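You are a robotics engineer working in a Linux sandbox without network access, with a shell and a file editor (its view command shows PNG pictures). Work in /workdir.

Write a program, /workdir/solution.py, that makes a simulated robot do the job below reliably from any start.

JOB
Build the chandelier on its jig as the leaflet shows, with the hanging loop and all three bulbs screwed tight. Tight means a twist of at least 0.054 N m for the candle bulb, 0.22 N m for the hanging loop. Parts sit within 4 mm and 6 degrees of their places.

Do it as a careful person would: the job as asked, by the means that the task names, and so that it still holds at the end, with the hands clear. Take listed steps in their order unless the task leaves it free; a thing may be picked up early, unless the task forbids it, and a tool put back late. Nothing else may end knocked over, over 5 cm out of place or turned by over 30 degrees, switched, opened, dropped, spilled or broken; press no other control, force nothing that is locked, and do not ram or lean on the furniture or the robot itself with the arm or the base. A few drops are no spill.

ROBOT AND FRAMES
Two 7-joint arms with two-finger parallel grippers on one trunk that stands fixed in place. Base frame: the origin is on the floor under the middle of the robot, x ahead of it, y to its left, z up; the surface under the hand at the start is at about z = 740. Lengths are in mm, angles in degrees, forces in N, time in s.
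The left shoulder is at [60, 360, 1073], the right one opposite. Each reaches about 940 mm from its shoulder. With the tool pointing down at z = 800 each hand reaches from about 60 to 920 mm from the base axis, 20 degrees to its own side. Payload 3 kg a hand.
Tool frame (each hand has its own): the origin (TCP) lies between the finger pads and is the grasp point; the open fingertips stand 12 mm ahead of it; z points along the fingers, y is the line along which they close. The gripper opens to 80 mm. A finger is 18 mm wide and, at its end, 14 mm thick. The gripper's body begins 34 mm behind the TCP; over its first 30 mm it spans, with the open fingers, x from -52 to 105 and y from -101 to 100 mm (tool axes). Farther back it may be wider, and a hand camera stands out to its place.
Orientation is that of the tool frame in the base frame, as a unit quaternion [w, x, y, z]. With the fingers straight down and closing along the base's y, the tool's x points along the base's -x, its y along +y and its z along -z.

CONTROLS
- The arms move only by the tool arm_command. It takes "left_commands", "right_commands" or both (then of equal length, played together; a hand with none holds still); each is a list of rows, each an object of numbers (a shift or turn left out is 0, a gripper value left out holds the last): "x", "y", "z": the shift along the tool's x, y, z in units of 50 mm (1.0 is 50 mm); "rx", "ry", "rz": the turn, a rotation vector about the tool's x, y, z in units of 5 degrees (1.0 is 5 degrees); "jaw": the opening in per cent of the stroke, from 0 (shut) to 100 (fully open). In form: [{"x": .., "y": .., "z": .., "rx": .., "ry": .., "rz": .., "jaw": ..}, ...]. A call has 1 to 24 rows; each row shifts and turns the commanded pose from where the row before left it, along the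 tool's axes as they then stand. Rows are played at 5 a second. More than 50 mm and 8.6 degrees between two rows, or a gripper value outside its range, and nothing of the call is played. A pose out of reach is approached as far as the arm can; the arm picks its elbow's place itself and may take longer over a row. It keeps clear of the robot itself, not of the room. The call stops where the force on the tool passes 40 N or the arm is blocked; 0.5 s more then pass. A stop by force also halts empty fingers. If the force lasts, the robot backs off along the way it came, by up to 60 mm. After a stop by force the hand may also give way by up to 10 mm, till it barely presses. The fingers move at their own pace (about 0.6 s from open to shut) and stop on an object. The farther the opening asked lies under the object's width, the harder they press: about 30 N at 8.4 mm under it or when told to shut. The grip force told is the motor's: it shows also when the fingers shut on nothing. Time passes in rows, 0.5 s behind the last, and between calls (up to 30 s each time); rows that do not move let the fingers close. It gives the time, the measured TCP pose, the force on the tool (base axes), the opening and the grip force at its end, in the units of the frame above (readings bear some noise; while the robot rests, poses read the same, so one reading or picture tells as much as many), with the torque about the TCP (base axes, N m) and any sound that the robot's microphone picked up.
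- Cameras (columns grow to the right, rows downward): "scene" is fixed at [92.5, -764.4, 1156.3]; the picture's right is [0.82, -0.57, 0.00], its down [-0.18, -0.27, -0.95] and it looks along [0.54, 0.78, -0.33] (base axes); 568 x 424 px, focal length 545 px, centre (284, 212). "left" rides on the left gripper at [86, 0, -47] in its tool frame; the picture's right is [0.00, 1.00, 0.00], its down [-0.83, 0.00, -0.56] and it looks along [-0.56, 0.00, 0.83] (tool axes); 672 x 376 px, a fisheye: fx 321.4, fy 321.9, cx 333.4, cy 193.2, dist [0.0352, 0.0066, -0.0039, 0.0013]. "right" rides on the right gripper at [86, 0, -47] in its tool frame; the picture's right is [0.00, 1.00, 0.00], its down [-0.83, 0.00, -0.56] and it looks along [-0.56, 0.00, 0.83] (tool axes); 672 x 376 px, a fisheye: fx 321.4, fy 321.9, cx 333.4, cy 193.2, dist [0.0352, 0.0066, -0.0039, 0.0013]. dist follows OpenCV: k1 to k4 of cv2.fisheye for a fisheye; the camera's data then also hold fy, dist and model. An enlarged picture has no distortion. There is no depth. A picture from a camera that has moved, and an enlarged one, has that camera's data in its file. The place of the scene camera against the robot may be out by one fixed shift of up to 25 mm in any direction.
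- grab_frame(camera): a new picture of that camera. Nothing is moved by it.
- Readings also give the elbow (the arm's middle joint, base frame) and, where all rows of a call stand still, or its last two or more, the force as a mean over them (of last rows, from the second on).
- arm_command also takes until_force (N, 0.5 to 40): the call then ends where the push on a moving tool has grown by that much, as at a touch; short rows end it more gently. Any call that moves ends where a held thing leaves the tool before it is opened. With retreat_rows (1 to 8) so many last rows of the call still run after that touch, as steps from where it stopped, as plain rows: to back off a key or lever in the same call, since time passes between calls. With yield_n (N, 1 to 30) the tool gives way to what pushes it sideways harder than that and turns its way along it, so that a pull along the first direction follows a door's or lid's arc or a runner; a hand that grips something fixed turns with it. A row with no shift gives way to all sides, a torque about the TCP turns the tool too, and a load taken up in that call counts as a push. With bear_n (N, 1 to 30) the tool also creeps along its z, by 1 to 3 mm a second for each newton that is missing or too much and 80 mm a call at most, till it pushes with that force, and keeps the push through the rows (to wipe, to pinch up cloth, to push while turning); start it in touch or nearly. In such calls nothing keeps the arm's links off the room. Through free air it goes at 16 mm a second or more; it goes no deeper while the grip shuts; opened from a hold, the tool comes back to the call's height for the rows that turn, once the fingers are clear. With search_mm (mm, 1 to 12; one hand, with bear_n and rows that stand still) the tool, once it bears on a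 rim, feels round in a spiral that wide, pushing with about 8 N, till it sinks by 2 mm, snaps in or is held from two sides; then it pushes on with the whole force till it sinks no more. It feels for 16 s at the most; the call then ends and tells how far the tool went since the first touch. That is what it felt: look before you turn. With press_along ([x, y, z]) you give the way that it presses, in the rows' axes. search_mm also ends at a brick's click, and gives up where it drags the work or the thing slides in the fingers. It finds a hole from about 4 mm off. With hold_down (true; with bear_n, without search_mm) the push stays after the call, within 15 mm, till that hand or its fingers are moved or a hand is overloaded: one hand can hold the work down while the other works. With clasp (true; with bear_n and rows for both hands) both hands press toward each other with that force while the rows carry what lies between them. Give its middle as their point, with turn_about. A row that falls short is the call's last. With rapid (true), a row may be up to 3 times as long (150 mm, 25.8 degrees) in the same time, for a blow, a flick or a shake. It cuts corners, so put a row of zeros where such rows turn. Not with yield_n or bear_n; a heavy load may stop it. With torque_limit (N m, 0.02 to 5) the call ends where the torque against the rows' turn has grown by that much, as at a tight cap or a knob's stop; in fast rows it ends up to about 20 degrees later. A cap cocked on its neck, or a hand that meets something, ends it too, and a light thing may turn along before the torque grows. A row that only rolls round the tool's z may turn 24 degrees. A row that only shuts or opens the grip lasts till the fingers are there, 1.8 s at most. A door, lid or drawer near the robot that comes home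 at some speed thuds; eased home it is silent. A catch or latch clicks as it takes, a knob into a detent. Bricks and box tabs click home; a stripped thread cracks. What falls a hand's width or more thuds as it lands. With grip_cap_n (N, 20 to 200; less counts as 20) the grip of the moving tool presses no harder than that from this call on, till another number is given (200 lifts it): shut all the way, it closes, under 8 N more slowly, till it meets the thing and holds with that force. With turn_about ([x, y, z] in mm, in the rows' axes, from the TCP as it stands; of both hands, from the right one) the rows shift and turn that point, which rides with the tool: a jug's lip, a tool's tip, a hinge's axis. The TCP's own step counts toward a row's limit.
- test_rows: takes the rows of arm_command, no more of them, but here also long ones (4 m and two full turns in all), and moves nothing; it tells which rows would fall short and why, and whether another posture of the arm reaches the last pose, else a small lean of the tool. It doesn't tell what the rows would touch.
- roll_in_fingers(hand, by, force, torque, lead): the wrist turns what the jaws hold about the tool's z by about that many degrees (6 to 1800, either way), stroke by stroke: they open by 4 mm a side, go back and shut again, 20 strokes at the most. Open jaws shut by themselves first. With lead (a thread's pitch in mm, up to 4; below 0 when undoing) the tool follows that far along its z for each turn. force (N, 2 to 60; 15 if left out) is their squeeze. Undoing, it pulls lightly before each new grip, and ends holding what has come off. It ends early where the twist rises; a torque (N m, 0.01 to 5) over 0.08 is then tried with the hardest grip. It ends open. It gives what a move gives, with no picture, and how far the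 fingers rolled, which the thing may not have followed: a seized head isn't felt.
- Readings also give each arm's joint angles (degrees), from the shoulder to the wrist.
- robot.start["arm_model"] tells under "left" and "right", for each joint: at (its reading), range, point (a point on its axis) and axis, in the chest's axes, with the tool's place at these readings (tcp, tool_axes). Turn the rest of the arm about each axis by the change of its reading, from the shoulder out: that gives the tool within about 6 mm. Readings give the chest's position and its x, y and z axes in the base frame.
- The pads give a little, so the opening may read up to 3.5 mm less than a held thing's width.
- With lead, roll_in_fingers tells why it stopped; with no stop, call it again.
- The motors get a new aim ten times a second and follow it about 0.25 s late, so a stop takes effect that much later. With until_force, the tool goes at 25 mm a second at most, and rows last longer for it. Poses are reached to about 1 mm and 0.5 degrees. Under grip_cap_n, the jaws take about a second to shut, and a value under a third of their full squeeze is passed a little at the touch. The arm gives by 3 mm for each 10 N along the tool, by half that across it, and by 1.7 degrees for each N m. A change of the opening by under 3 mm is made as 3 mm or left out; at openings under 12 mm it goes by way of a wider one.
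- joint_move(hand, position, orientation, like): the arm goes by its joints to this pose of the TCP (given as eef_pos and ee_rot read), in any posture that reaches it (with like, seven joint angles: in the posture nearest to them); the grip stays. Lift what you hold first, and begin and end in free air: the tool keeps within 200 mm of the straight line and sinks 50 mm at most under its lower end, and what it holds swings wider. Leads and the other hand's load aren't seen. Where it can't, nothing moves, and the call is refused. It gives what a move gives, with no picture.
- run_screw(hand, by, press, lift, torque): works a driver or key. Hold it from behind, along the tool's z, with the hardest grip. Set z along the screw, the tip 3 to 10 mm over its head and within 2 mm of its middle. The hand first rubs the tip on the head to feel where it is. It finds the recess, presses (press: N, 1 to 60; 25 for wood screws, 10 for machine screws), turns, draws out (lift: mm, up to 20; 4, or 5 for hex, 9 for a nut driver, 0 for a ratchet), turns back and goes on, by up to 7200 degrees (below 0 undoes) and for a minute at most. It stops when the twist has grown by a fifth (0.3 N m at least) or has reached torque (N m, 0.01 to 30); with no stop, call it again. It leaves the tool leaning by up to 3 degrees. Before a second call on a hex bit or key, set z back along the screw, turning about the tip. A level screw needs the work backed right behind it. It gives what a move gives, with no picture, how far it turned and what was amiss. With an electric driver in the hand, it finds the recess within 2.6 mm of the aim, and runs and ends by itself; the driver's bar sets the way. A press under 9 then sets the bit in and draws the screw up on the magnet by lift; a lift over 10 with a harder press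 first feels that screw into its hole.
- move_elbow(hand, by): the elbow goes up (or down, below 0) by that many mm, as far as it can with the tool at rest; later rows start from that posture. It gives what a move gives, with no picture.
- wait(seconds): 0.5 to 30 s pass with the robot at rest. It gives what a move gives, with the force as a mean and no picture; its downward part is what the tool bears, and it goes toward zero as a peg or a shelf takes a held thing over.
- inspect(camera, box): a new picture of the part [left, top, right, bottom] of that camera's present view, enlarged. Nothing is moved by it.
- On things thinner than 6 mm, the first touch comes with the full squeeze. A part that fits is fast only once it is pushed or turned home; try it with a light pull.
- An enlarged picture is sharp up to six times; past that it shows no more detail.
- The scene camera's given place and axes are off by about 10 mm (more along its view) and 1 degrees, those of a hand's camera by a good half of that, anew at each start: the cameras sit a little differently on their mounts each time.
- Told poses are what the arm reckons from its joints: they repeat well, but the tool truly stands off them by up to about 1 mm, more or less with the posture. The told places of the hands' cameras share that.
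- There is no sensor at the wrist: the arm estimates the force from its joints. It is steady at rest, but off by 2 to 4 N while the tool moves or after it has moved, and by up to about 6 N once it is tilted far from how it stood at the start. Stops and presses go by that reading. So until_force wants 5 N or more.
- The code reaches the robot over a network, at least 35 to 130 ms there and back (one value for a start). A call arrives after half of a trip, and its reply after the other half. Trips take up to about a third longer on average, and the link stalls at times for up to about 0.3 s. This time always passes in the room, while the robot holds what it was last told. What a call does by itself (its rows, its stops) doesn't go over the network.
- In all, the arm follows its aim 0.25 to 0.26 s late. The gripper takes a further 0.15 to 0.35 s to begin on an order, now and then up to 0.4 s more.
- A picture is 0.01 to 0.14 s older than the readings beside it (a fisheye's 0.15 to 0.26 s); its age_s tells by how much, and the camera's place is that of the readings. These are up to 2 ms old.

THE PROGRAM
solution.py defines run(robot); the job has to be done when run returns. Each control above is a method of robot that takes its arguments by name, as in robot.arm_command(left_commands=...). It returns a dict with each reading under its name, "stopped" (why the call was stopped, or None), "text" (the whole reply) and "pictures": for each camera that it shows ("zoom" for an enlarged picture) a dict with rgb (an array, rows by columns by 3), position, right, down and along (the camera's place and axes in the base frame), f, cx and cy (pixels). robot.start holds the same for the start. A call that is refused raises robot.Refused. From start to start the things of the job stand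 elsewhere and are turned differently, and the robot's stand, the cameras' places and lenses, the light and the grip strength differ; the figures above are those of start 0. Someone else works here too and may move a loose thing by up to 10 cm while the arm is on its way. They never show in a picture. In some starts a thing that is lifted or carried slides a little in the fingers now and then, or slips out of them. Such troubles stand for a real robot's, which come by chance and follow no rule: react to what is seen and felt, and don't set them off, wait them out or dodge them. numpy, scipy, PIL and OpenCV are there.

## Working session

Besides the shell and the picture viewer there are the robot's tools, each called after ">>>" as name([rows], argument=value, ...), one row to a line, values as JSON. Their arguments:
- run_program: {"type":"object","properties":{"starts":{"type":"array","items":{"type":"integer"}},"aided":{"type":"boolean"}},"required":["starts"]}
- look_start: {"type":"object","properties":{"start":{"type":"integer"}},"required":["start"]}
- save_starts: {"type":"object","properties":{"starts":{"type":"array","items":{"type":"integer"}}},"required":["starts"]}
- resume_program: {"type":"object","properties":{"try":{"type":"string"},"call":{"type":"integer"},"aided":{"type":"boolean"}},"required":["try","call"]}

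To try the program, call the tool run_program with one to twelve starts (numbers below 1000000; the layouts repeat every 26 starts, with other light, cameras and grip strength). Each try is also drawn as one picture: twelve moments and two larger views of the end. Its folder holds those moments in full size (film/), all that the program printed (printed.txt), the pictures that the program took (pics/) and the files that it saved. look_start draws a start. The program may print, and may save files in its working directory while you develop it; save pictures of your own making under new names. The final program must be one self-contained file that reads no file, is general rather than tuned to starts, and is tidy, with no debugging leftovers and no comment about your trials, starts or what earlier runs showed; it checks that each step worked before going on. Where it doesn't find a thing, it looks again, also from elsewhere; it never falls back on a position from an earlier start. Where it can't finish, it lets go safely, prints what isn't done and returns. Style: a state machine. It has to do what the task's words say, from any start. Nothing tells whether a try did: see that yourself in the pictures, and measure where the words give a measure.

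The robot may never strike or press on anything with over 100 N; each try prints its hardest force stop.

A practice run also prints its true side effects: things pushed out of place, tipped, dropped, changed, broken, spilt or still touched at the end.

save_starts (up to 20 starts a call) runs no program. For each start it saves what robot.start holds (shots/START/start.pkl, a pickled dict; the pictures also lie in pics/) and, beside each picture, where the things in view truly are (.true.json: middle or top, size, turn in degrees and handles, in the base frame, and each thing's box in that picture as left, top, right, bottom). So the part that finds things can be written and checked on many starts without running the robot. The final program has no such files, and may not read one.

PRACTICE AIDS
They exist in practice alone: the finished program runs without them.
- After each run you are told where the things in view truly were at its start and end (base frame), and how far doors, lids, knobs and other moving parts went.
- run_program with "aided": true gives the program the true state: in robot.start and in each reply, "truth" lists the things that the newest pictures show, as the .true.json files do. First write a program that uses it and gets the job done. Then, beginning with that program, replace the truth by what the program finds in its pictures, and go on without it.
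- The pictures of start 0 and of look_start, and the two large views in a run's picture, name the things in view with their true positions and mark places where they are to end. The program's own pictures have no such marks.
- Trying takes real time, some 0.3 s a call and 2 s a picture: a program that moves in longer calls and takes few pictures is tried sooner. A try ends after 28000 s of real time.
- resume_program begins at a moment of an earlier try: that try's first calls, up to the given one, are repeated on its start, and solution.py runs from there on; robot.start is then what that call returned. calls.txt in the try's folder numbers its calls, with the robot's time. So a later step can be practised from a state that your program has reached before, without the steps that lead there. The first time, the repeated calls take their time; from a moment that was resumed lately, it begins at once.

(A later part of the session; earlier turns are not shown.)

```bash
cd /workdir && cat src/k_machine.py
```

```text
# ---------------------------------------------------------------------------------------------
# The job
# ---------------------------------------------------------------------------------------------

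class State(Enum):
    FIND_JIG = auto()
    CALIBRATE = auto()
    SURVEY = auto()
    PLAN = auto()
    FETCH = auto()
    HAND_OVER = auto()
    PUT_ASIDE = auto()
    INSERT = auto()
    SCREW = auto()
    TRUE_UP = auto()
    RECOVER = auto()
    PUT_BACK = auto()
    SEARCH = auto()
    FINISH = auto()
    GIVE_UP = auto()
    END = auto()


class Builder:
    """The state machine. Each state is the method of its name, which returns the next state."""
    SURVEYS = ((0, 180), (60, 150), (-60, 210))
    MOST_FAILURES, MOST_TRIES = 12, 3

    def __init__(self, robot):
        self.robot = robot
        self.shop = Workshop(robot)
        self.planner = Planner(self.shop)
        self.views = []
        self.seat = self.move = self.origin = self.lost = self.failed = self.trouble = None
        self.failures = self.tries = self.surveys = 0

    def run(self):
        state = State.FIND_JIG
        while state is not State.END:
            try:
                state = getattr(self, state.name.lower())()
            except (StepFailed, self.robot.Refused) as failure:
                self.failed, self.trouble = state, failure
                self.failures += 1
                state = State.RECOVER if self.failures < self.MOST_FAILURES else State.GIVE_UP
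            except CannotFinish as reason:
                self.trouble, state = reason, State.GIVE_UP

    def find_jig(self):
        find_jig(self.shop)
        return State.CALIBRATE

    def calibrate(self):
        for arm in self.shop.arms[::-1]:
            if not arm.calibrated:
                self.views += calibrate(self.shop, arm)
                self.views += overview(self.shop, arm, *self.SURVEYS[0])
        return State.SURVEY

    def survey(self):
        """Finds all parts that are not known; each further round looks from other places."""
        shop = self.shop
        if not self.views:
            for arm in shop.arms:
                self.views += overview(shop, arm, *self.SURVEYS[self.surveys])
        missing = take_stock(shop, self.views, bool(shop.seats or self.surveys))
        self.views, self.surveys = [], self.surveys + 1
        if missing and self.surveys < len(self.SURVEYS):
            return State.SURVEY
        if missing := [kind for kind in missing if kind not in FIXTURES]:
            raise CannotFinish("not found: " + ", ".join(missing))
        if not shop.seats:
            shop.lay_out()
        self.surveys = 0
        return State.PLAN

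    def plan(self):
        self.seat, self.tries = self.shop.next_seat(), 0
        if self.seat is None:
            return State.FINISH
        if self.seat.part:
            return State.SCREW
        self.move = self.planner.next_plan(self.seat)
        return State.FETCH

    def fetch(self):
        move = self.move
        move.arm.trying, self.origin = move.tool, move.part.pose
        fetch(self.shop, move)
        move.arm.trying = None
        return self.onward()

    def onward(self):
        if self.move.spot:
            return State.PUT_ASIDE
        return State.INSERT if self.shop.holder() is self.move.placer else State.HAND_OVER

    def hand_over(self):
        hand_over(self.shop, self.move.arm, self.move.grip)
        return State.INSERT

    def put_aside(self):
        put_down(self.shop, self.move.arm, self.move.hold, [self.move.spot])
        return State.PLAN

    def insert(self):
        arm, part, seat = self.move.placer, self.move.part, self.seat
        insert(self.shop, arm, seat)
        if seat.thread:
            seat.part = part
            return State.SCREW
        let_go(self.shop, arm, part, opening_for(TOP_HOLDS[part.kind]))
        self.confirm(arm, part)
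        return State.PLAN

    def screw(self):
        self.confirm(screw_tight(self.shop, self.seat), self.seat.part)
        return State.TRUE_UP if self.shop.next_seat().kind == "shade" else State.PLAN

    def true_up(self):
        for seat in self.shop.seats:
            if seat.kind == "bulb":
                true_up(self.shop, seat)
        return State.PLAN

    def confirm(self, arm, part):
        check_seated(self.shop, arm, self.seat, part)
        self.seat.part, self.seat.done = part, True
        arm.trying, self.failures = None, 0

    def take_note(self):
        """After a failed step: notes what the hands still hold, and what not to try again."""
        self.shop.arms[0].settle()
        if isinstance(self.trouble, PartLost):
            self.lost = self.trouble.part
        for arm in self.shop.arms:
            arm.aim = arm.pose
            if arm.load and not arm.holds():
                self.lost, arm.load.pose = arm.load, arm.pose * arm.grip
                arm.load = arm.grip = None
            if arm.trying and not self.lost:
                arm.failures.append(arm.trying)
            arm.trying = None

    def recover(self):
        self.take_note()
        if self.lost:
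            return State.SEARCH
        if self.shop.holder():
            self.tries += 1
            return self.onward() if self.tries < self.MOST_TRIES else State.PUT_BACK
        if self.failed in (State.FIND_JIG, State.CALIBRATE, State.SURVEY):
            return self.failed
        return State.PLAN

    def put_back(self):
        shop, arm = self.shop, self.shop.holder()
        part, hold, origin = arm.load, self.move.hold, self.origin
        if arm is not self.move.arm:
            hold, origin = TOP_HOLDS[part.kind], Pose(origin(part.shape.middle))
        spots = [spot for _, spot in self.planner.spots(part, origin)]
        put_down(shop, arm, hold, [origin] if part.kind == "arm" and origin is self.origin else spots)
        return State.PLAN

    def search(self):
        """Looks for a lost part: on its seat, then round where it was last, then everywhere."""
        shop, part, seat = self.shop, self.lost, self.seat
        place = vec(*part.pose(part.shape.middle)[:2], TABLE)
        if part in shop.things:
            shop.things.remove(part)
        shop.unseat(part)
        views = look_round(shop, place)
        self.lost = None
        if part.kind == seat.kind and (found := find_on_seat(shop, seat, views)):
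            shop.things.append(found)
            if seat.thread or seat.bears(found.pose):
                seat.part, seat.done = found, not seat.thread
        check_neighbours(shop, views, place)
        missing = take_stock(shop, views, True, place)
        return State.SURVEY if set(missing) - set(FIXTURES) else State.PLAN

    def finish(self):
        for arm in self.shop.arms:
            self.shop.park(arm)
        print("The chandelier is built.")
        return State.END

    def give_up(self):
        for free_hand in (self.put_back, self.put_back, lambda: set_down_here(self.shop)):
            try:
                self.take_note()
                if self.shop.holder():
                    free_hand()
                for arm in self.shop.arms:
                    self.shop.park(arm)
                break
            except (StepFailed, self.robot.Refused) as failure:
                print(f"While stopping: {failure}.")
        undone = [seat.kind for seat in self.shop.seats if not seat.done] or ["everything"]
        print(f"Stopped: {self.trouble}. Not done: {', '.join(undone)}.")
        return State.END


def run(robot):
    Builder(robot).run()
```

```bash
cd /workdir && cat src/i_handling.py
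```

```text
# ---------------------------------------------------------------------------------------------
# Handling parts
# ---------------------------------------------------------------------------------------------

SEEN = 0.35
HOVER = 32.0
# How far a part is held off to one side while its host is measured, and how much of that is looked at.
SIGHTINGS = {"hub": (0, 110), "arm": (0, 70), "cover": (60, 45), "cup": (35, 45), "shade": (14, 150)}


class PartLost(StepFailed):
    """A part is not where it was thought to be."""

    def __init__(self, part):
        super().__init__(f"the {part.kind} is not where it should be")
        self.part = part


def sight(shop, arm, thing, spread, search, points=None):
    """Measures a thing anew, in an enlarged picture of it or of some of its points."""
    points = thing.surface(8) if points is None else points
    view = arm.zoom(points, 6 + search)
    return fit_shape(thing.shape, [view], thing.pose, spread, Pose(points.mean(0)),
                     shop.around(thing), search)


def sight_loose(shop, arm, part):
    if is_upright(part.pose):
        spread = [4, 4, 0.7, 0, 0, 2 if part.kind in TURNED_PARTS else 0]
    else:
        spread = [4, 4, 1, 5, 5, 8]
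    fit = sight(shop, arm, part, spread, 8)
    if fit.score < SEEN:
        raise PartLost(part)
    part.pose = fit.pose


def check_grip(shop, arm):
    """Measures how the part sits in the fingers; it may have slid."""
    part = arm.load
    if not arm.holds():
        raise StepFailed(f"the {part.kind} has slipped out")
    part.pose = arm.pose * arm.grip
    view = arm.zoom(part.surface(8), 12)
    twist = 3 if part.kind in TURNED_PARTS or angle_between(part.pose.axis, arm.pose.axis) < 125 else 0
    firm, slid = (fit_shape(part.shape, [view], part.pose, spread, arm.pose, shop.around(part), search)
                  for spread, search in (([1.5, 0.7, 1, 1, 2, twist], 3), ([4, 0.7, 6, 2, 8, twist], 9)))
    fit = slid if slid.score > firm.score + 0.05 else firm
    if fit.score > 0.25:
        part.pose, arm.grip = fit.pose, arm.pose.inverse() * fit.pose


def home_in(arm, tool, way, distances):
    """Nears the tool pose in steps that each take out the error of the last."""
    for distance in distances:
        error = tool.shifted(way * distance) * arm.pose.inverse()
        if arm.feel(error * arm.aim, shift=12, until_force=12):
            raise StepFailed("the hand met something")


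def close_on(arm, part, hold, tool, way):
    """Goes the last way to the tool pose, feeling for anything in between, and grips the part."""
    if arm.feel(arm.aim.shifted(tool.p - arm.pose.p), shift=5, until_force=8):
        if (arm.pose.p - tool.p) @ way > 2:
            raise StepFailed(f"the fingers met something on the way to the {part.kind}")
        arm.feel(arm.aim.shifted(way))
    arm.jaw(0)
    if abs(arm.width + 1 - hold.width) > 4.5:
        arm.jaw(opening_for(hold))
        raise PartLost(part)
    arm.take(part)
    arm.grip.p[1] -= arm.grip(UP * hold.height)[1]


def fetch(shop, plan):
    arm, part, hold = plan.arm, plan.part, plan.hold
    shop.set_opening(arm, opening_for(hold))
    above = part.surface(8)[:, 2].max() + HOVER - plan.tool.p[2]
    shop.travel(arm, plan.tool.shifted(UP * above))
    before = part.pose
    sight_loose(shop, arm, part)
    centre = before(UP * hold.height)
    swing = turn_of(part.pose.R @ before.R.T)[2]
    tool = plan.tool.turned(rot_z(swing), centre).shifted((part.pose(UP * hold.height) - centre) * (1, 1, 0))
    if not np.isfinite(Scene(shop, shop.standing(part)).holding(arm, hold, [tool]).cost):
        raise StepFailed(f"there is no room for the hand at the {part.kind}")
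    way = rising_way(tool)
    home_in(arm, tool, way, [above - 4, above - 10])
    close_on(arm, part, hold, tool, way)
    shop.unseat(part)
    arm.move(arm.aim.shifted(UP * 35), shift=12)
    check_grip(shop, arm)


def let_go(shop, arm, part, width):
    """Opens the fingers and lifts them above the part and whatever it sits on."""
    arm.jaw(width)
    arm.load = arm.grip = None
    top = max(thing.surface(8)[:, 2].max() for thing in shop.standing()
              if flat_distance(thing.pose.p, part.pose.p) < 6)
    clear = arm.aim.shifted(rising_way(arm.aim) * 20)
    clear = Pose((*clear.p[:2], max(top + HOVER, clear.p[2])), clear.R)
    arm.move(arm.aim.shifted(rising_way(arm.aim) * 20), clear, clear, shift=15)


def put_down(shop, arm, hold, spots):
    """Sets the held part down at the first of the spots that the hand can get to."""
    part, scene = arm.load, Scene(shop, shop.standing())
    choices = (scene.setting(arm, hold, arm.grip, spot) for spot in spots)
    tool = next((choice.tool for choice in choices if np.isfinite(choice.cost)), None)
    if tool is None:
        raise StepFailed(f"there is no room to put the {part.kind} down")
    shop.travel(arm, tool.shifted(UP * 25))
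    check_grip(shop, arm)
    gap = part.surface(2.5)[:, 2].min() - set_on_table(part.kind, part.pose)(part.shape.surface(2.5))[:, 2].min()
    landing = arm.aim.shifted(-UP * gap)
    arm.feel(landing.shifted(UP * 1.5), shift=4, until_force=12)
    arm.feel(landing.shifted(-UP * 2.5), shift=2, until_force=5)
    part.pose = set_on_table(part.kind, arm.pose * arm.grip)
    let_go(shop, arm, part, opening_for(hold))
    sight_loose(shop, arm, part)


def set_down_here(shop):
    """Lowers the held part until it rests on whatever is under it, and lets go."""
    arm = shop.holder()
    part, gap = arm.load, arm.pose(arm.surface())[:, 2].min() - TABLE
    arm.feel(arm.aim.shifted(-UP * gap), shift=5, until_force=6)
    part.pose = arm.pose * arm.grip
    let_go(shop, arm, part, arm.width + 18)


def meeting_pose(shop, giver, taking):
    """Where the giver offers the part: both hands lean toward each other, low over the table."""
    taker, relief = shop.other(giver), Scene(shop, shop.standing()).relief
    down, apart = unit(UP + taking.axis), unit(taking.axis - UP)
    outward = heading(90 * giver.side)
    rotation = np.c_[-UP, outward, np.cross(-UP, outward)] @ np.array([down, apart, np.cross(down, apart)])
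    places = [shop.jig.pose.p + place for place in product((-200, -150), (-150, -75, 0, 75, 150),
                                                          (110, 150, 190, 240, 300))]
    offers = [Pose(place, rot_y(pitch) @ rotation) for place, pitch in product(places, (0, -15))]
    costs = np.array([(offer.p[2] - TABLE) / 25 for offer in offers])
    for arm, hand in ((giver, Pose()), (taker, taking)):
        costs += 2 * np.max([relief.crowding(arm, [offer * hand * Pose(-UP * back) for offer in offers],
                                             arm.surface()) for back in range(0, 101, 20)], 0)
    if not np.isfinite(costs.min()):
        raise StepFailed("there is no room for the hands to meet")
    return offers[int(np.argmin(costs))]


def hand_over(shop, giver, grip):
    """The other hand takes the held part by its top, in this grip."""
    taker, part = shop.other(giver), giver.load
    hold = TOP_HOLDS[part.kind]

    def taking():
        roll = 0 if part.kind in TURNED_PARTS else bearing(giver.grip.R[2])
        return giver.grip * Pose(R=rot_z(roll)) * grip.inverse()

    shop.park(taker)
    taker.jaw(opening_for(hold))
    shop.travel(giver, meeting_pose(shop, giver, taking()))
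    check_grip(shop, giver)
    tool, back = giver.pose * taking(), part.pose.axis
    shop.fly(taker, tool.shifted(back * 100))
    taker.move(tool.shifted(back * 60), tool.shifted(back * 60), shift=20)
    view = taker.zoom(part.surface(8), 10)
    fit = fit_shape(part.shape, [view], part.pose, [2, 2, 2, 2, 2, 2], giver.pose,
                    [(fingers(giver.width), giver.pose)], 5)
    if fit.score < SEEN:
        raise StepFailed(f"the {taker.name} camera does not see the {part.kind}")
    part.pose, giver.grip = fit.pose, giver.pose.inverse() * fit.pose
    tool = giver.pose * taking()
    home_in(taker, tool, back, [48, 40])
    try:
        close_on(taker, part, hold, tool, back)
    except StepFailed as failure:
        taker.move(tool.shifted(back * 60), shift=15)
        raise StepFailed(f"the {taker.name} hand did not get the {part.kind}") from failure
    giver.jaw(giver.width + 16)
    giver.load = giver.grip = None
    giver.move(giver.aim * Pose(-UP * 40), giver.aim * Pose(-UP * 100), shift=20)
    check_grip(shop, taker)


def holding_at(arm, goal):
    """The tool pose, nearest to the present one, that has the held part at the goal."""
    if arm.load.kind not in KEYED_PARTS:
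        now = arm.pose * arm.grip
        goal = Pose(goal.p, aligning(now.axis, goal.axis) @ now.R)
    return goal * arm.grip.inverse()


def sight_host(shop, arm, seat, tool):
    """Hovers over the seat, a wide part held off to one side, and measures what it goes on."""
    host, (aside, extent) = seat.base, SIGHTINGS.get(seat.kind, (14, 45))
    hover = tool.shifted(UP * (seat.depth + 22) - aside * heading(bearing(tool.R[:, 0])))
    lift = Scene(shop, shop.standing()).relief.lifts(arm, [hover], arm.surface(), 9)[0]
    shop.travel(arm, hover.shifted(UP * max(lift, 0)))
    check_grip(shop, arm)
    points = host.surface(5)
    mouth = seat.goal((-ARM_SPAN, 0, 35) if seat.kind == "arm" else UP * seat.depth)
    points = points[np.linalg.norm(points - mouth, axis=1) < extent]
    fit = sight(shop, arm, host, [2, 2, 0.4, 0.4, 0.4, seat.kind in KEYED_PARTS], 5, points)
    if fit.score > SEEN:
        host.pose = fit.pose
    arm.move(Pose((*holding_at(arm, seat.goal).p[:2], arm.aim.p[2]), arm.aim.R), shift=20)


def ease_in(arm, seat, tool):
    """Starts the hub into its close nest: a corner dips in, is pushed home, and the rest follows."""
    corners = [seat.goal.R @ heading(30 + 60 * i) for i in range(6)]
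    corner = max(corners, key=lambda corner: corner @ tool.R[:, 1] * (-1) ** len(arm.failures))

    def tipped(ahead, height, tilt):
        pose = tool.turned(turn(tilt * np.cross(UP, corner)), seat.goal(UP * HUB_FOOT))
        return pose.shifted(ahead * corner + UP * (seat.depth + height))

    arm.move(tipped(-2.5, 12, 7), shift=10, swing=2)
    home_in(arm, tipped(-2.5, 2.6, 7), UP, [7, 4, 0])
    error = arm.aim * tipped(-2.5, 2.6, 7).inverse()
    way = (2.5, 2.6, 7), (2.5, 0, 5), (2, -2.5, 2.5), (1.5, -4, 0), (0, -6, 0)
    arm.feel(*(error * tipped(*step) for step in way), shift=1.5, swing=0.5, until_force=10)


def insert(shop, arm, seat):
    """Slides the held part on to its seat, as far as the hand can follow it."""
    choice = Scene(shop, shop.standing(), seat).seating(arm, arm.grip)
    if not np.isfinite(choice.cost):
        raise StepFailed(f"the {arm.name} hand cannot bring the {seat.kind} to its seat")
    arm.trying = choice.tool
    sight_host(shop, arm, seat, choice.tool)
    tool, way = holding_at(arm, seat.goal), seat.goal.axis

    def left():
        return (arm.pose.p - tool.p) @ way

    if seat.kind == "hub":
        ease_in(arm, seat, tool)
    else:
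        home_in(arm, tool, way, [seat.depth + gap for gap in (14, 8, 3)])
    lowest, before = choice.drop or -3, np.inf
    for _ in range(7):
        arm.feel(arm.aim.shifted(-way * (left() - lowest)), shift=2.5, until_force=5)
        blocked, before = abs(left() - before) < 1.5, left()
        if blocked and seat.kind != "hub" and (left() > seat.depth - 5 or seat.kind == "arm"):
            arm.play([{}] * 2, bear_n=5, search_mm=3, press_along=list(-way @ arm.pose.R))
            arm.aim, before = arm.pose, np.inf
        if not arm.holds():
            raise StepFailed(f"the {seat.kind} has slipped out")
        if left() < choice.drop + 2.5:
            break
    if left() > max(choice.drop + 2.5, seat.depth - 25):
        raise StepFailed(f"the {seat.kind} does not go on")
    arm.load.pose = seat.upright(Pose(seat.goal.p, (arm.pose * arm.grip).R))


def check_seated(shop, arm, seat, part):
    """Makes sure that the part is down on its seat; a part that is stuck higher up is found."""
    part.pose = seat.upright(Pose(seat.goal(-UP * seat.thread), part.pose.R))
    spread = [2, 2, 2, 1, 1, 2 if part.kind in TURNED_PARTS else 0]
    fit = sight(shop, arm, part, spread, 5)
    if fit.score > SEEN and seat.bears(fit.pose):
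        part.pose = fit.pose
        return
    heights = np.arange(0, seat.depth + seat.thread + 6, 6)
    view = arm.zoom(np.concatenate([part.surface(8), part.surface(8) + UP * heights[-1]]), 8)
    fit = max((fit_shape(part.shape, [view], part.pose.shifted(UP * height), spread, None,
                         shop.around(part), 4) for height in heights), key=lambda fit: fit.score)
    if fit.score < SEEN + 0.1:
        raise PartLost(part)
    part.pose = fit.pose
    if not seat.bears(fit.pose):
        raise StepFailed(f"the {part.kind} is not down on its seat")
```

```bash
cd /workdir && cat src/h_planning.py src/f_workshop.py
```

```text
# ---------------------------------------------------------------------------------------------
# Planning: which hand takes which part, how, and where to
# ---------------------------------------------------------------------------------------------

# Where a part is held: the height on its axis, and its width there. A standing part is held by
# its top. A lying one is held near its foot to be passed on. To be put aside it may also be held
# askew, by so many degrees.
Hold = namedtuple("Hold", "height width")
TOP_HOLDS = {"hub": Hold(195, 10), "arm": Hold(101, 17), "cover": Hold(33.5, 24),
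             "column": Hold(71, 22), "collar": Hold(14, 36), "loop": Hold(33, 34),
             "cup": Hold(15, 60), "sleeve": Hold(42, 25), "bulb": Hold(42, 32),
             "shade": Hold(96, 54)}
FOOT_HOLDS = {"arm": Hold(68, 17), "column": Hold(30, 22), "loop": Hold(7, 26),
              "sleeve": Hold(12, 25), "bulb": Hold(6, 11), "shade": Hold(55, 54)}
ASIDE_HOLDS = {
    "bulb": {Hold(42, 32): (0,), Hold(41, 35): (20, -20, 40, -40), Hold(32, 64): (90,)},
    "loop": {Hold(7, 26): (0,), Hold(33, 34): (0, 15, -15, 30, -30),
             Hold(24, 51): (60, -60, 75, -75, 90)},
}
AZIMUTHS = range(360, 0, -10)
TILTS = (0, 10, -10, 20, -20, 30, -30, 45)
DEEPEST_CONTACT = 9.5

# A grasp: tool poses for one hold with their costs, and the grips in which it leads to the seat.
Grasp = namedtuple("Grasp", "hold tools costs grips")
Choice = namedtuple("Choice", "cost tool drop", defaults=(np.inf, None, 0.0))
# A plan: `arm` takes `part` at `tool`, and `placer` brings it in `grip` to a seat or to a spot.
Plan = namedtuple("Plan", "cost part arm hold tool placer grip spot",
                  defaults=(np.inf, *[None] * 7))


def opening_for(hold):
    return min(hold.width + 18, STROKE)


def tilt_cost(tilt):
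    return 0.07 * abs(tilt) + 0.002 * tilt ** 2


def best_of(costs, tools, drops=None):
    best = int(np.argmin(costs))
    return Choice(costs[best], tools[best], 0.0 if drops is None else drops[best])


def lowest_fingertip(rotation, width):
    corners = np.array(list(product((-9.5, 9.5), (-width / 2 - 14, width / 2 + 14), [12])))
    return (corners @ rotation[2]).min()


@lru_cache(maxsize=None)
def top_grip(kind, azimuth, tilt):
    """The pose, in the tool's frame, of a part that is held by its top."""
    rotation = tool_rotation(azimuth, tilt)
    height = max(TOP_HOLDS[kind].height, 2.5 - lowest_fingertip(rotation, 0))
    return Pose(UP * height, rotation).inverse()


def rising_way(tool):
    """The most upward direction that stays midway between the fingers."""
    return across(UP, tool.R[:, 1])


def top_grasps(part):
    kind, stand = part.kind, Pose(part.pose.p, rot_z(bearing(part.pose.R[:, 0])))
    groups = [(AZIMUTHS, 0)] if kind != "loop" else [((0, 180), 0)]
    if kind == "arm":
        groups = [([side + skew], abs(skew) / 8) for side in (90, 270) for skew in (0, 30, -30, 60, -60)]
    elif kind == "hub":
        groups = [([azimuth], 0) for azimuth in range(0, 360, 30)]
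    for tilt, (azimuths, cost) in product(TILTS, groups):
        tools = [stand * top_grip(kind, azimuth, tilt).inverse() for azimuth in azimuths]
        yield Grasp(TOP_HOLDS[kind], tools, np.full(len(tools), cost + tilt_cost(tilt)),
                    [top_grip(kind, azimuths[0], tilt)])


def side_grasp(part, hold, skews, flips, tilts, grips):
    """Tool poses round a lying part, each as deep as the table allows or a little higher."""
    centre, tools, costs = part.pose(UP * hold.height), [], []
    for skew, flip, tilt, lean in product(skews, flips, tilts, (0, 12, -12, 24, -24)):
        azimuth = bearing(-part.pose.axis) + skew + flip
        tool = Pose(centre, turn(lean * heading(azimuth)) @ tool_rotation(azimuth, tilt))
        way = rising_way(tool)
        least = (TABLE + 1.5 - centre[2] - lowest_fingertip(tool.R, opening_for(hold))) / way[2]
        for rise in np.arange(max(least, 0), DEEPEST_CONTACT, 3):
            tools.append(tool.shifted(way * rise))
            costs.append(tilt_cost(tilt) + 2 * tilt_cost(lean) + min(abs(skew) / 6, 6) + 0.1 * rise ** 2)
    return Grasp(hold, tools, np.array(costs), grips)


def grasps(part):
    kind = part.kind
    if is_upright(part.pose):
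        return list(top_grasps(part))
    if kind not in FOOT_HOLDS:
        return []
    under = 90 * round(bearing(-part.pose.R[2]) / 90) if kind == "arm" else 0
    taken = [top_grip(kind, under, tilt) for tilt in (0, 10)]
    found = [side_grasp(part, FOOT_HOLDS[kind], [0], [0], (0, -12, -24), taken)]
    found += [side_grasp(part, hold, skews, (0, 180), (0, 15, -15, 30, -30), [])
              for hold, skews in ASIDE_HOLDS.get(kind, {FOOT_HOLDS[kind]: (0,)}).items()]
    return [grasp for grasp in found if grasp.tools]


def free_turns(costs):
    """For each step of a clockwise round, how many steps on from it are roomy as well."""
    ahead = np.array([np.roll(costs < 8, -step) for step in range(len(costs))])
    return np.maximum(np.cumprod(ahead, 0).sum(0) - 1, 0)


class Scene:
    """The table as it is or as it will be, for costing the hand's poses."""

    def __init__(self, shop, things, seat=None):
        self.shop, self.seat = shop, seat
        self.relief = Relief(TABLE, [thing.surface(2.5) for thing in things])
        self.seatings = {}
        if seat:
            under = [thing for thing in things if flat_distance(thing.pose.p, seat.goal.p) < 6]
            self.under = Relief(0, [thing.surface(2) for thing in under])
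            self.around = Relief(TABLE, [thing.surface(2.5) for thing in things if thing not in under])

    def holding(self, arm, hold, tools, costs=0.0):
        """The best of these tool poses for taking a part up or putting it down."""
        costs = costs + self.relief.crowding(arm, tools, hand_surface(opening_for(hold)))
        raised = [tool.shifted(UP * (TALLEST_PART + 25)) for tool in tools]
        return best_of(costs + 0.2 * arm.strain(raised), tools)

    def setting(self, arm, hold, grip, spot):
        """The best tool pose for having a part just over the spot."""
        turns = AZIMUTHS if is_upright(spot) and hold is not TOP_HOLDS["arm"] else [0]
        tools = [spot.shifted(UP * 3) * Pose(R=rot_z(yaw)) * grip.inverse() for yaw in turns]
        return self.holding(arm, hold, tools)

    def seating(self, arm, grip):
        """The best tool pose for the part in its seat, and how far short of it to let go."""
        if (arm, grip) not in self.seatings:
            seat, surface = self.seat, hand_surface(opening_for(TOP_HOLDS[self.seat.kind]))
            tools = [seat.goal * Pose(R=rot_z(azimuth)) * grip.inverse()
                     for azimuth in ([0] if seat.kind in KEYED_PARTS else AZIMUTHS)]
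            drops = np.maximum(self.under.lifts(arm, tools, surface, 3), 0)
            lowest = [tool.shifted(UP * drop) for tool, drop in zip(tools, drops)]
            costs = self.around.crowding(arm, lowest, surface)
            if seat.thread:
                costs = costs + 60 / (1 + free_turns(costs))
            costs += 0.2 * drops + 0.2 * arm.strain([tool.shifted(UP * (seat.depth + 45))
                                                           for tool in tools])
            costs[drops > np.clip(seat.depth - 25, 0, 30)] = np.inf
            self.seatings[arm, grip] = best_of(costs, tools, drops)
        return self.seatings[arm, grip]

    def pick(self, part, arms=None):
        """The best plan for just taking the part up."""
        best = Plan()
        for grasp, arm in product(grasps(part), arms or self.shop.arms):
            if grasp.costs.min() + 1 < best.cost:
                pick = self.holding(arm, *grasp[:3])
                if pick.cost < best.cost:
                    best = Plan(pick.cost, part, arm, grasp.hold, pick.tool, arm)
        return best

    def delivery(self, part):
        """The best plan for bringing the part straight to the seat."""
        best = Plan()
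        for grasp, arm in product(grasps(part), self.shop.arms):
            placer = arm if is_upright(part.pose) else self.shop.other(arm)
            for grip in grasp.grips if grasp.costs.min() + 2 < best.cost else ():
                onward = self.seating(placer, grip).cost
                if grasp.costs.min() + onward < best.cost:
                    pick = self.holding(arm, *grasp[:3])
                    if pick.cost + onward < best.cost:
                        best = Plan(pick.cost + onward, part, arm, grasp.hold, pick.tool, placer, grip)
        return best


class Planner:
    """Chooses the next move: a part to its seat, or a part out of the way or within reach."""
    MOST_MOVES = 4

    def __init__(self, shop):
        self.shop = shop
        self.verdicts = {}
        self.moves = Counter()

    def next_plan(self, seat):
        parts = [part for part in self.shop.loose() if part.kind == seat.kind]
        awkward = [part for part in self.shop.loose() if part not in parts and self.in_the_way(part)]
        stuck = [part for part in parts if flat_distance(part.pose.p, seat.goal.p) < 20]
        parts = stuck or parts
        plan = next((plan for plan in self.options(seat, parts, awkward) if plan.part), None)
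        if plan is None:
            raise CannotFinish(f"no hand can bring a {seat.kind} to its place")
        self.moves[plan.part] += plan.spot is not None
        return plan

    def options(self, seat, parts, awkward):
        """Plans in the order of preference: roomy ones before those that pass close by things."""
        limits = (TIGHT, 3 * TIGHT)
        for limit, part in product(limits, awkward):
            yield self.removal(part, limit)
        direct = min((self.scene([part], seat).delivery(part) for part in parts),
                     key=lambda plan: plan.cost)
        for limit in limits:
            if direct.cost < limit:
                yield direct
            for part in parts:
                yield self.unblocking(part, Scene.delivery, limit, seat)
            for part in parts:
                yield self.removal(part, limit)

    def scene(self, without, seat=None):
        return Scene(self.shop, self.shop.standing(*without), seat)

    def seats_for(self, part):
        return [seat for seat in self.shop.seats if seat.kind == part.kind and seat.part in (None, part)]

    def built_before(self, seat):
        """The fixtures, and the chandelier as it stands when this seat's turn comes."""
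        earlier = self.shop.seats[:self.shop.seats.index(seat)]
        fixtures = [thing for thing in self.shop.things if thing.kind in FIXTURES]
        return fixtures + [each.thing for each in earlier]

    def in_the_way(self, part):
        """Whether the growing chandelier would touch the part, or shut the hands out from it."""
        if self.verdicts.get(part, [None])[0] is not part.pose:
            whole = Relief(TABLE, [seat.thing.surface(2.5) for seat in self.shop.seats])
            later = Scene(self.shop, self.built_before(self.seats_for(part)[-1]))
            covered = whole.over(part.surface(6), 9).max() > TABLE
            self.verdicts[part] = part.pose, covered or later.pick(part).cost >= TIGHT
        return self.verdicts[part][1]

    def removal(self, part, limit):
        """A plan that puts the part aside or else, first, a neighbour that hinders this."""
        plan = self.putting_aside(part, limit)
        return plan if plan.part else self.unblocking(part, Scene.pick, limit)

    def unblocking(self, part, attempt, limit, seat=None):
        """A plan that puts aside a neighbour which hinders the attempt."""
        places = [part.pose.p, seat.goal.p] if seat else [part.pose.p]

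        def works_without(things):
            return attempt(self.scene([part, *things], seat), part).cost < limit

        def distance(thing):
            return min(flat_distance(thing.pose.p, place) for place in places)

        near = sorted((thing for thing in self.shop.movable() if thing is not part and distance(thing) < 230),
                      key=lambda thing: (thing.kind == "hub", distance(thing) - thing.surface(8)[:, 2].max()))
        if works_without([]):
            return Plan()
        while works_without(near):
            needed = list(near)
            for thing in near[::-1]:
                if works_without([other for other in needed if other is not thing]):
                    needed.remove(thing)
            for thing in needed:
                if (plan := self.putting_aside(thing, limit, places)).part:
                    return plan
                near.remove(thing)
        return Plan()

    def spots(self, part, pose, avoid=()):
        """Free spots of the table for a part that is turned like this, with costs; best first."""
        shop, pose = self.shop, set_on_table(part.kind, pose)
        places = grid(*shop.area, 25)
        taken = shop.standing(part) + [seat.thing for seat in shop.seats]
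        room = cKDTree(np.concatenate([thing.surface(8)[:, :2] for thing in taken]))
        size = np.ptp(pose(part.shape.surface(8))[:, :2], axis=0).max() / 2
        gaps = room.query(places[:, :2])[0] - size
        for place in avoid:
            gaps = np.minimum(gaps, np.linalg.norm((places - place)[:, :2], axis=1) - size - 130)
        shifts = (places - pose(part.shape.middle)) * (1, 1, 0)
        costs = 0.12 * np.maximum(110 - gaps, 0) + np.linalg.norm(shifts, axis=1) / 200
        return [(costs[i], pose.shifted(shifts[i])) for i in np.argsort(costs) if gaps[i] > 12]

    def putting_aside(self, part, limit, avoid=()):
        """The best plan that leaves the part where it can later be fetched from."""
        if self.moves[part] >= self.MOST_MOVES or (part.kind == "arm" and is_upright(part.pose)):
            return Plan()
        now, seats = self.scene([part]), self.seats_for(part)
        seat = seats[0] if seats[0] is self.shop.next_seat() else seats[-1]
        picks = [plan for arm in self.shop.arms if (plan := now.pick(part, [arm])).cost < limit]
        waiting = [each.kind for each in self.shop.seats[self.shop.seats.index(seat):]]
        others = [thing for thing in self.shop.loose() if thing.kind in waiting and thing is not part]
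        later = Scene(self.shop, self.built_before(seat) + others, seat)
        best = Plan()
        for cost, spot in self.spots(part, part.pose, avoid) if picks else ():
            if cost + 12 > best.cost:
                break
            for yaw, plan in product([0] if is_upright(part.pose) else range(0, 360, 30), picks):
                turned = spot.turned(rot_z(yaw), spot(part.shape.middle))
                grip = plan.tool.inverse() * part.pose
                there = plan.cost + now.setting(plan.arm, plan.hold, grip, turned).cost
                if there < limit and cost + there + 2 < best.cost:
                    onward = later.delivery(Thing(part.kind, turned)).cost
                    if onward < limit and cost + there + onward < best.cost:
                        best = plan._replace(cost=cost + there + onward, spot=turned)
        return best
# ---------------------------------------------------------------------------------------------
# The workshop: what is known of the table, and safe travel over it
# ---------------------------------------------------------------------------------------------

TABLE = 740.0
UNSEEN_HEIGHT, TALLEST_PART = 275.0, 112.0
PARKING_OFFSET = 470.0
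EASY_ANGLES = (0, -30, 0, 125, 0, 85, 0)
FIXTURES = ("jig", "rack", "strip", "leaflet")


class Seat:
    """A part's place in the chandelier.

    `offset` is the part's pose on its host, `depth` how far it slides on to get there, and
    `thread` how far it is screwed on from there. `home` is the seat's place as long as
    nothing has shifted within its play.
    """

    def __init__(self, kind, host, offset, depth, thread=0.0):
        self.kind, self.host, self.offset = kind, host, offset
        self.depth, self.thread = depth, thread
        self.part, self.done = None, False
        self.home = self.base.pose(offset.p)

    @property
    def base(self):
        return self.host.thing if isinstance(self.host, Seat) else self.host

    @property
    def goal(self):
        goal = self.base.pose * self.offset
        return Pose((*goal.p[:2], self.home[2]), goal.R)

    @property
    def thing(self):
        """The part that sits here, or a likeness of the one to come."""
        return self.part or Thing(self.kind, self.goal)

    def upright(self, pose):
        """The pose, set straight along the seat's axis."""
        return Pose(pose.p, aligning(pose.axis, self.goal.axis) @ pose.R)

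    def bears(self, pose):
        """Whether a part in this pose is all the way down."""
        x, y, z = self.goal.inverse()(pose.p)
        return math.hypot(x, y) < 6 and abs(z + self.thread) < 3.2


def leaflet_steps(jig):
    """All seats in the order of the leaflet; of three alike, the farthest comes first."""
    def on_top(kind, host, height, top, thread=0.0):
        return Seat(kind, host, Pose(UP * (height + thread)), top - height - thread, thread)

    hub = Seat("hub", jig, Pose(), NEST_TOP - HUB_FOOT)
    arms = [Seat("arm", hub, Pose((POCKET_RADIUS + ARM_SPAN) * heading(yaw) + 22.5 * UP, rot_z(yaw)), 20)
            for yaw in (0, 120, 240)]
    arms.sort(key=lambda seat: -seat.goal.p[0])
    stem = [on_top(kind, hub, height, STEM_TOP)
            for kind, height in (("cover", 72), ("column", 102), ("collar", 177))]
    loop = on_top("loop", hub, 200, STEM_TOP, 9.3)
    cups = [on_top("cup", arm, POST_SEAT, POST_TOP) for arm in arms]
    sleeves = [on_top("sleeve", arm, POST_SEAT + 4, POST_TOP) for arm in arms]
    bulbs = [on_top("bulb", arm, 99, POST_TOP, 8) for arm in arms]
    shades = [on_top("shade", cup, 3.5, 109) for cup in cups]
    return [hub, *arms, *stem, loop, *cups, *sleeves, *bulbs, *shades]


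class Workshop:
    def __init__(self, robot):
        readings = dict(robot.start)
        self.arms = [Arm(robot, name, readings) for name in HANDS]
        self.things, self.seats = [], []
        self.jig = self.area = None
        self.floor = TABLE + UNSEEN_HEIGHT

    def set_jig(self, pose):
        self.jig = Thing("jig", pose)
        self.things = [self.jig, Thing("hub", pose)]

    def lay_out(self):
        """Sets what follows from the survey: the seats, the table's extent and the arms' lanes."""
        self.seats = leaflet_steps(self.jig)
        self.seats[0].part, self.seats[0].done = self.of_kind("hub")[0], True
        self.floor = TABLE + TALLEST_PART
        places = np.array([thing.pose.p[:2] for thing in self.things])
        self.area = np.c_[places.min(0) + 25, places.max(0) - 25]
        left, right = self.arms
        wall = max(left.shoulder[1] + 120, *(part.pose.p[1] + 140 for part in self.loose()))
        left.lane = (self.parking(right).p[1] + 125, wall)
        right.lane = (-np.inf, self.parking(left).p[1] - 125)

    def other(self, arm):
        return self.arms[1 - self.arms.index(arm)]

    def holder(self):
        return next((arm for arm in self.arms if arm.load), None)

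    def next_seat(self):
        return next((seat for seat in self.seats if not seat.done), None)

    def unseat(self, part):
        for seat in self.seats:
            if seat.part is part:
                seat.part, seat.done = None, False

    def of_kind(self, kind):
        return [thing for thing in self.things if thing.kind == kind]

    def standing(self, *without):
        held = [arm.load for arm in self.arms]
        return [thing for thing in self.things if thing not in without and thing not in held]

    def loose(self):
        seated = [seat.part for seat in self.seats]
        return [thing for thing in self.standing(*seated) if thing.kind not in FIXTURES]

    def movable(self):
        """The loose parts, and the hub as long as it bears nothing."""
        seated = [seat.part for seat in self.seats if seat.part]
        return self.loose() + (seated if len(seated) == 1 else [])

    def around(self, thing):
        """The shapes and poses of the things that may hide this one."""
        held = [(arm.load.shape, arm.pose * arm.grip) for arm in self.arms
                if arm.load and arm.load is not thing]
        return held + [(other.shape, other.pose) for other in self.standing(thing)]

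    def is_bare(self, places):
        """Whether no known thing takes up the table at these places."""
        clouds = [thing.surface(2.5) for thing in self.standing()]
        low = [cloud if thing.kind == "leaflet" else cloud[cloud[:, 2] < TABLE + 20]
               for thing, cloud in zip(self.standing(), clouds)]
        return Relief(TABLE, low).over(places, 2.5) < TABLE

    def relief(self, *extra):
        return Relief(self.floor, [*(thing.surface(2.5) for thing in self.standing()), *extra])

    def headroom(self, arm, pose):
        """How far the hand has to stay above this pose to be well clear of all things."""
        return max(0.0, self.relief().lifts(arm, [pose], arm.surface(), 22)[0])

    def parking(self, arm):
        aside = self.jig.pose.p[1] + PARKING_OFFSET * arm.side if self.jig else 300 * arm.side
        return Pose((400, aside, TABLE + 340), tool_rotation(180))

    def park(self, arm):
        if not arm.parked:
            self.fly(arm, self.parking(arm))
            arm.parked = True

    def set_opening(self, arm, width):
        """Lifts the empty hand clear of all things, and sets its fingers there."""
        self.park(self.other(arm))
        if headroom := self.headroom(arm, arm.aim):
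            arm.move(arm.aim.shifted(UP * headroom))
        arm.jaw(width)

    def travel(self, arm, goal):
        """Takes the hand over all things to the goal, with the other hand out of the way."""
        self.park(self.other(arm))
        self.fly(arm, goal)

    def way_to(self, arm, goal):
        other = self.other(arm)
        ways = routes(arm, goal, self.relief(other.pose(other.surface())))
        return next((way for way in islice(ways, 8) if arm.reaches([*way, goal])), None)

    def unwind(self, arm):
        """Takes an arm that is cramped straight up, and from there to an easy posture."""
        rest = Pose((420, 300 * arm.side, TABLE + 480), tool_rotation(180))
        tops = (arm.aim.shifted(UP * rise) for rise in np.arange(rest.p[2] - arm.aim.p[2], 0, -40))
        if top := next((top for top in tops if arm.reaches([top])), None):
            arm.move(top)
        if arm.aim.p[2] > TABLE + UNSEEN_HEIGHT:
            arm.move_joints(rest, EASY_ANGLES)

    def fly(self, arm, goal):
        way = None if arm.is_flipped() else self.way_to(arm, goal)
        if way is None and not arm.parked:
            self.unwind(arm)
            way = self.way_to(arm, goal)
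        if way is None:
            raise StepFailed(f"no way for the {arm.name} arm")
        arm.parked = False
        leaning = angle_between(arm.aim.axis, goal.axis) > 25
        for leg in np.array_split(way, math.ceil(len(way) / (8 if leaning else 14))):
            arm.move(*leg)
            arm.raise_elbow(4 if leg[-1] is way[-1] else 20)
            if arm.is_flipped():
                arm.failures.append(goal)
                raise StepFailed(f"the {arm.name} wrist has flipped over")
        near = goal.shifted(UP * min(70, way[-1].p[2] - goal.p[2]))
        arm.move(near, *(near.toward(goal, share) for share in (0.4, 0.7, 0.9, 1, 1)))
```

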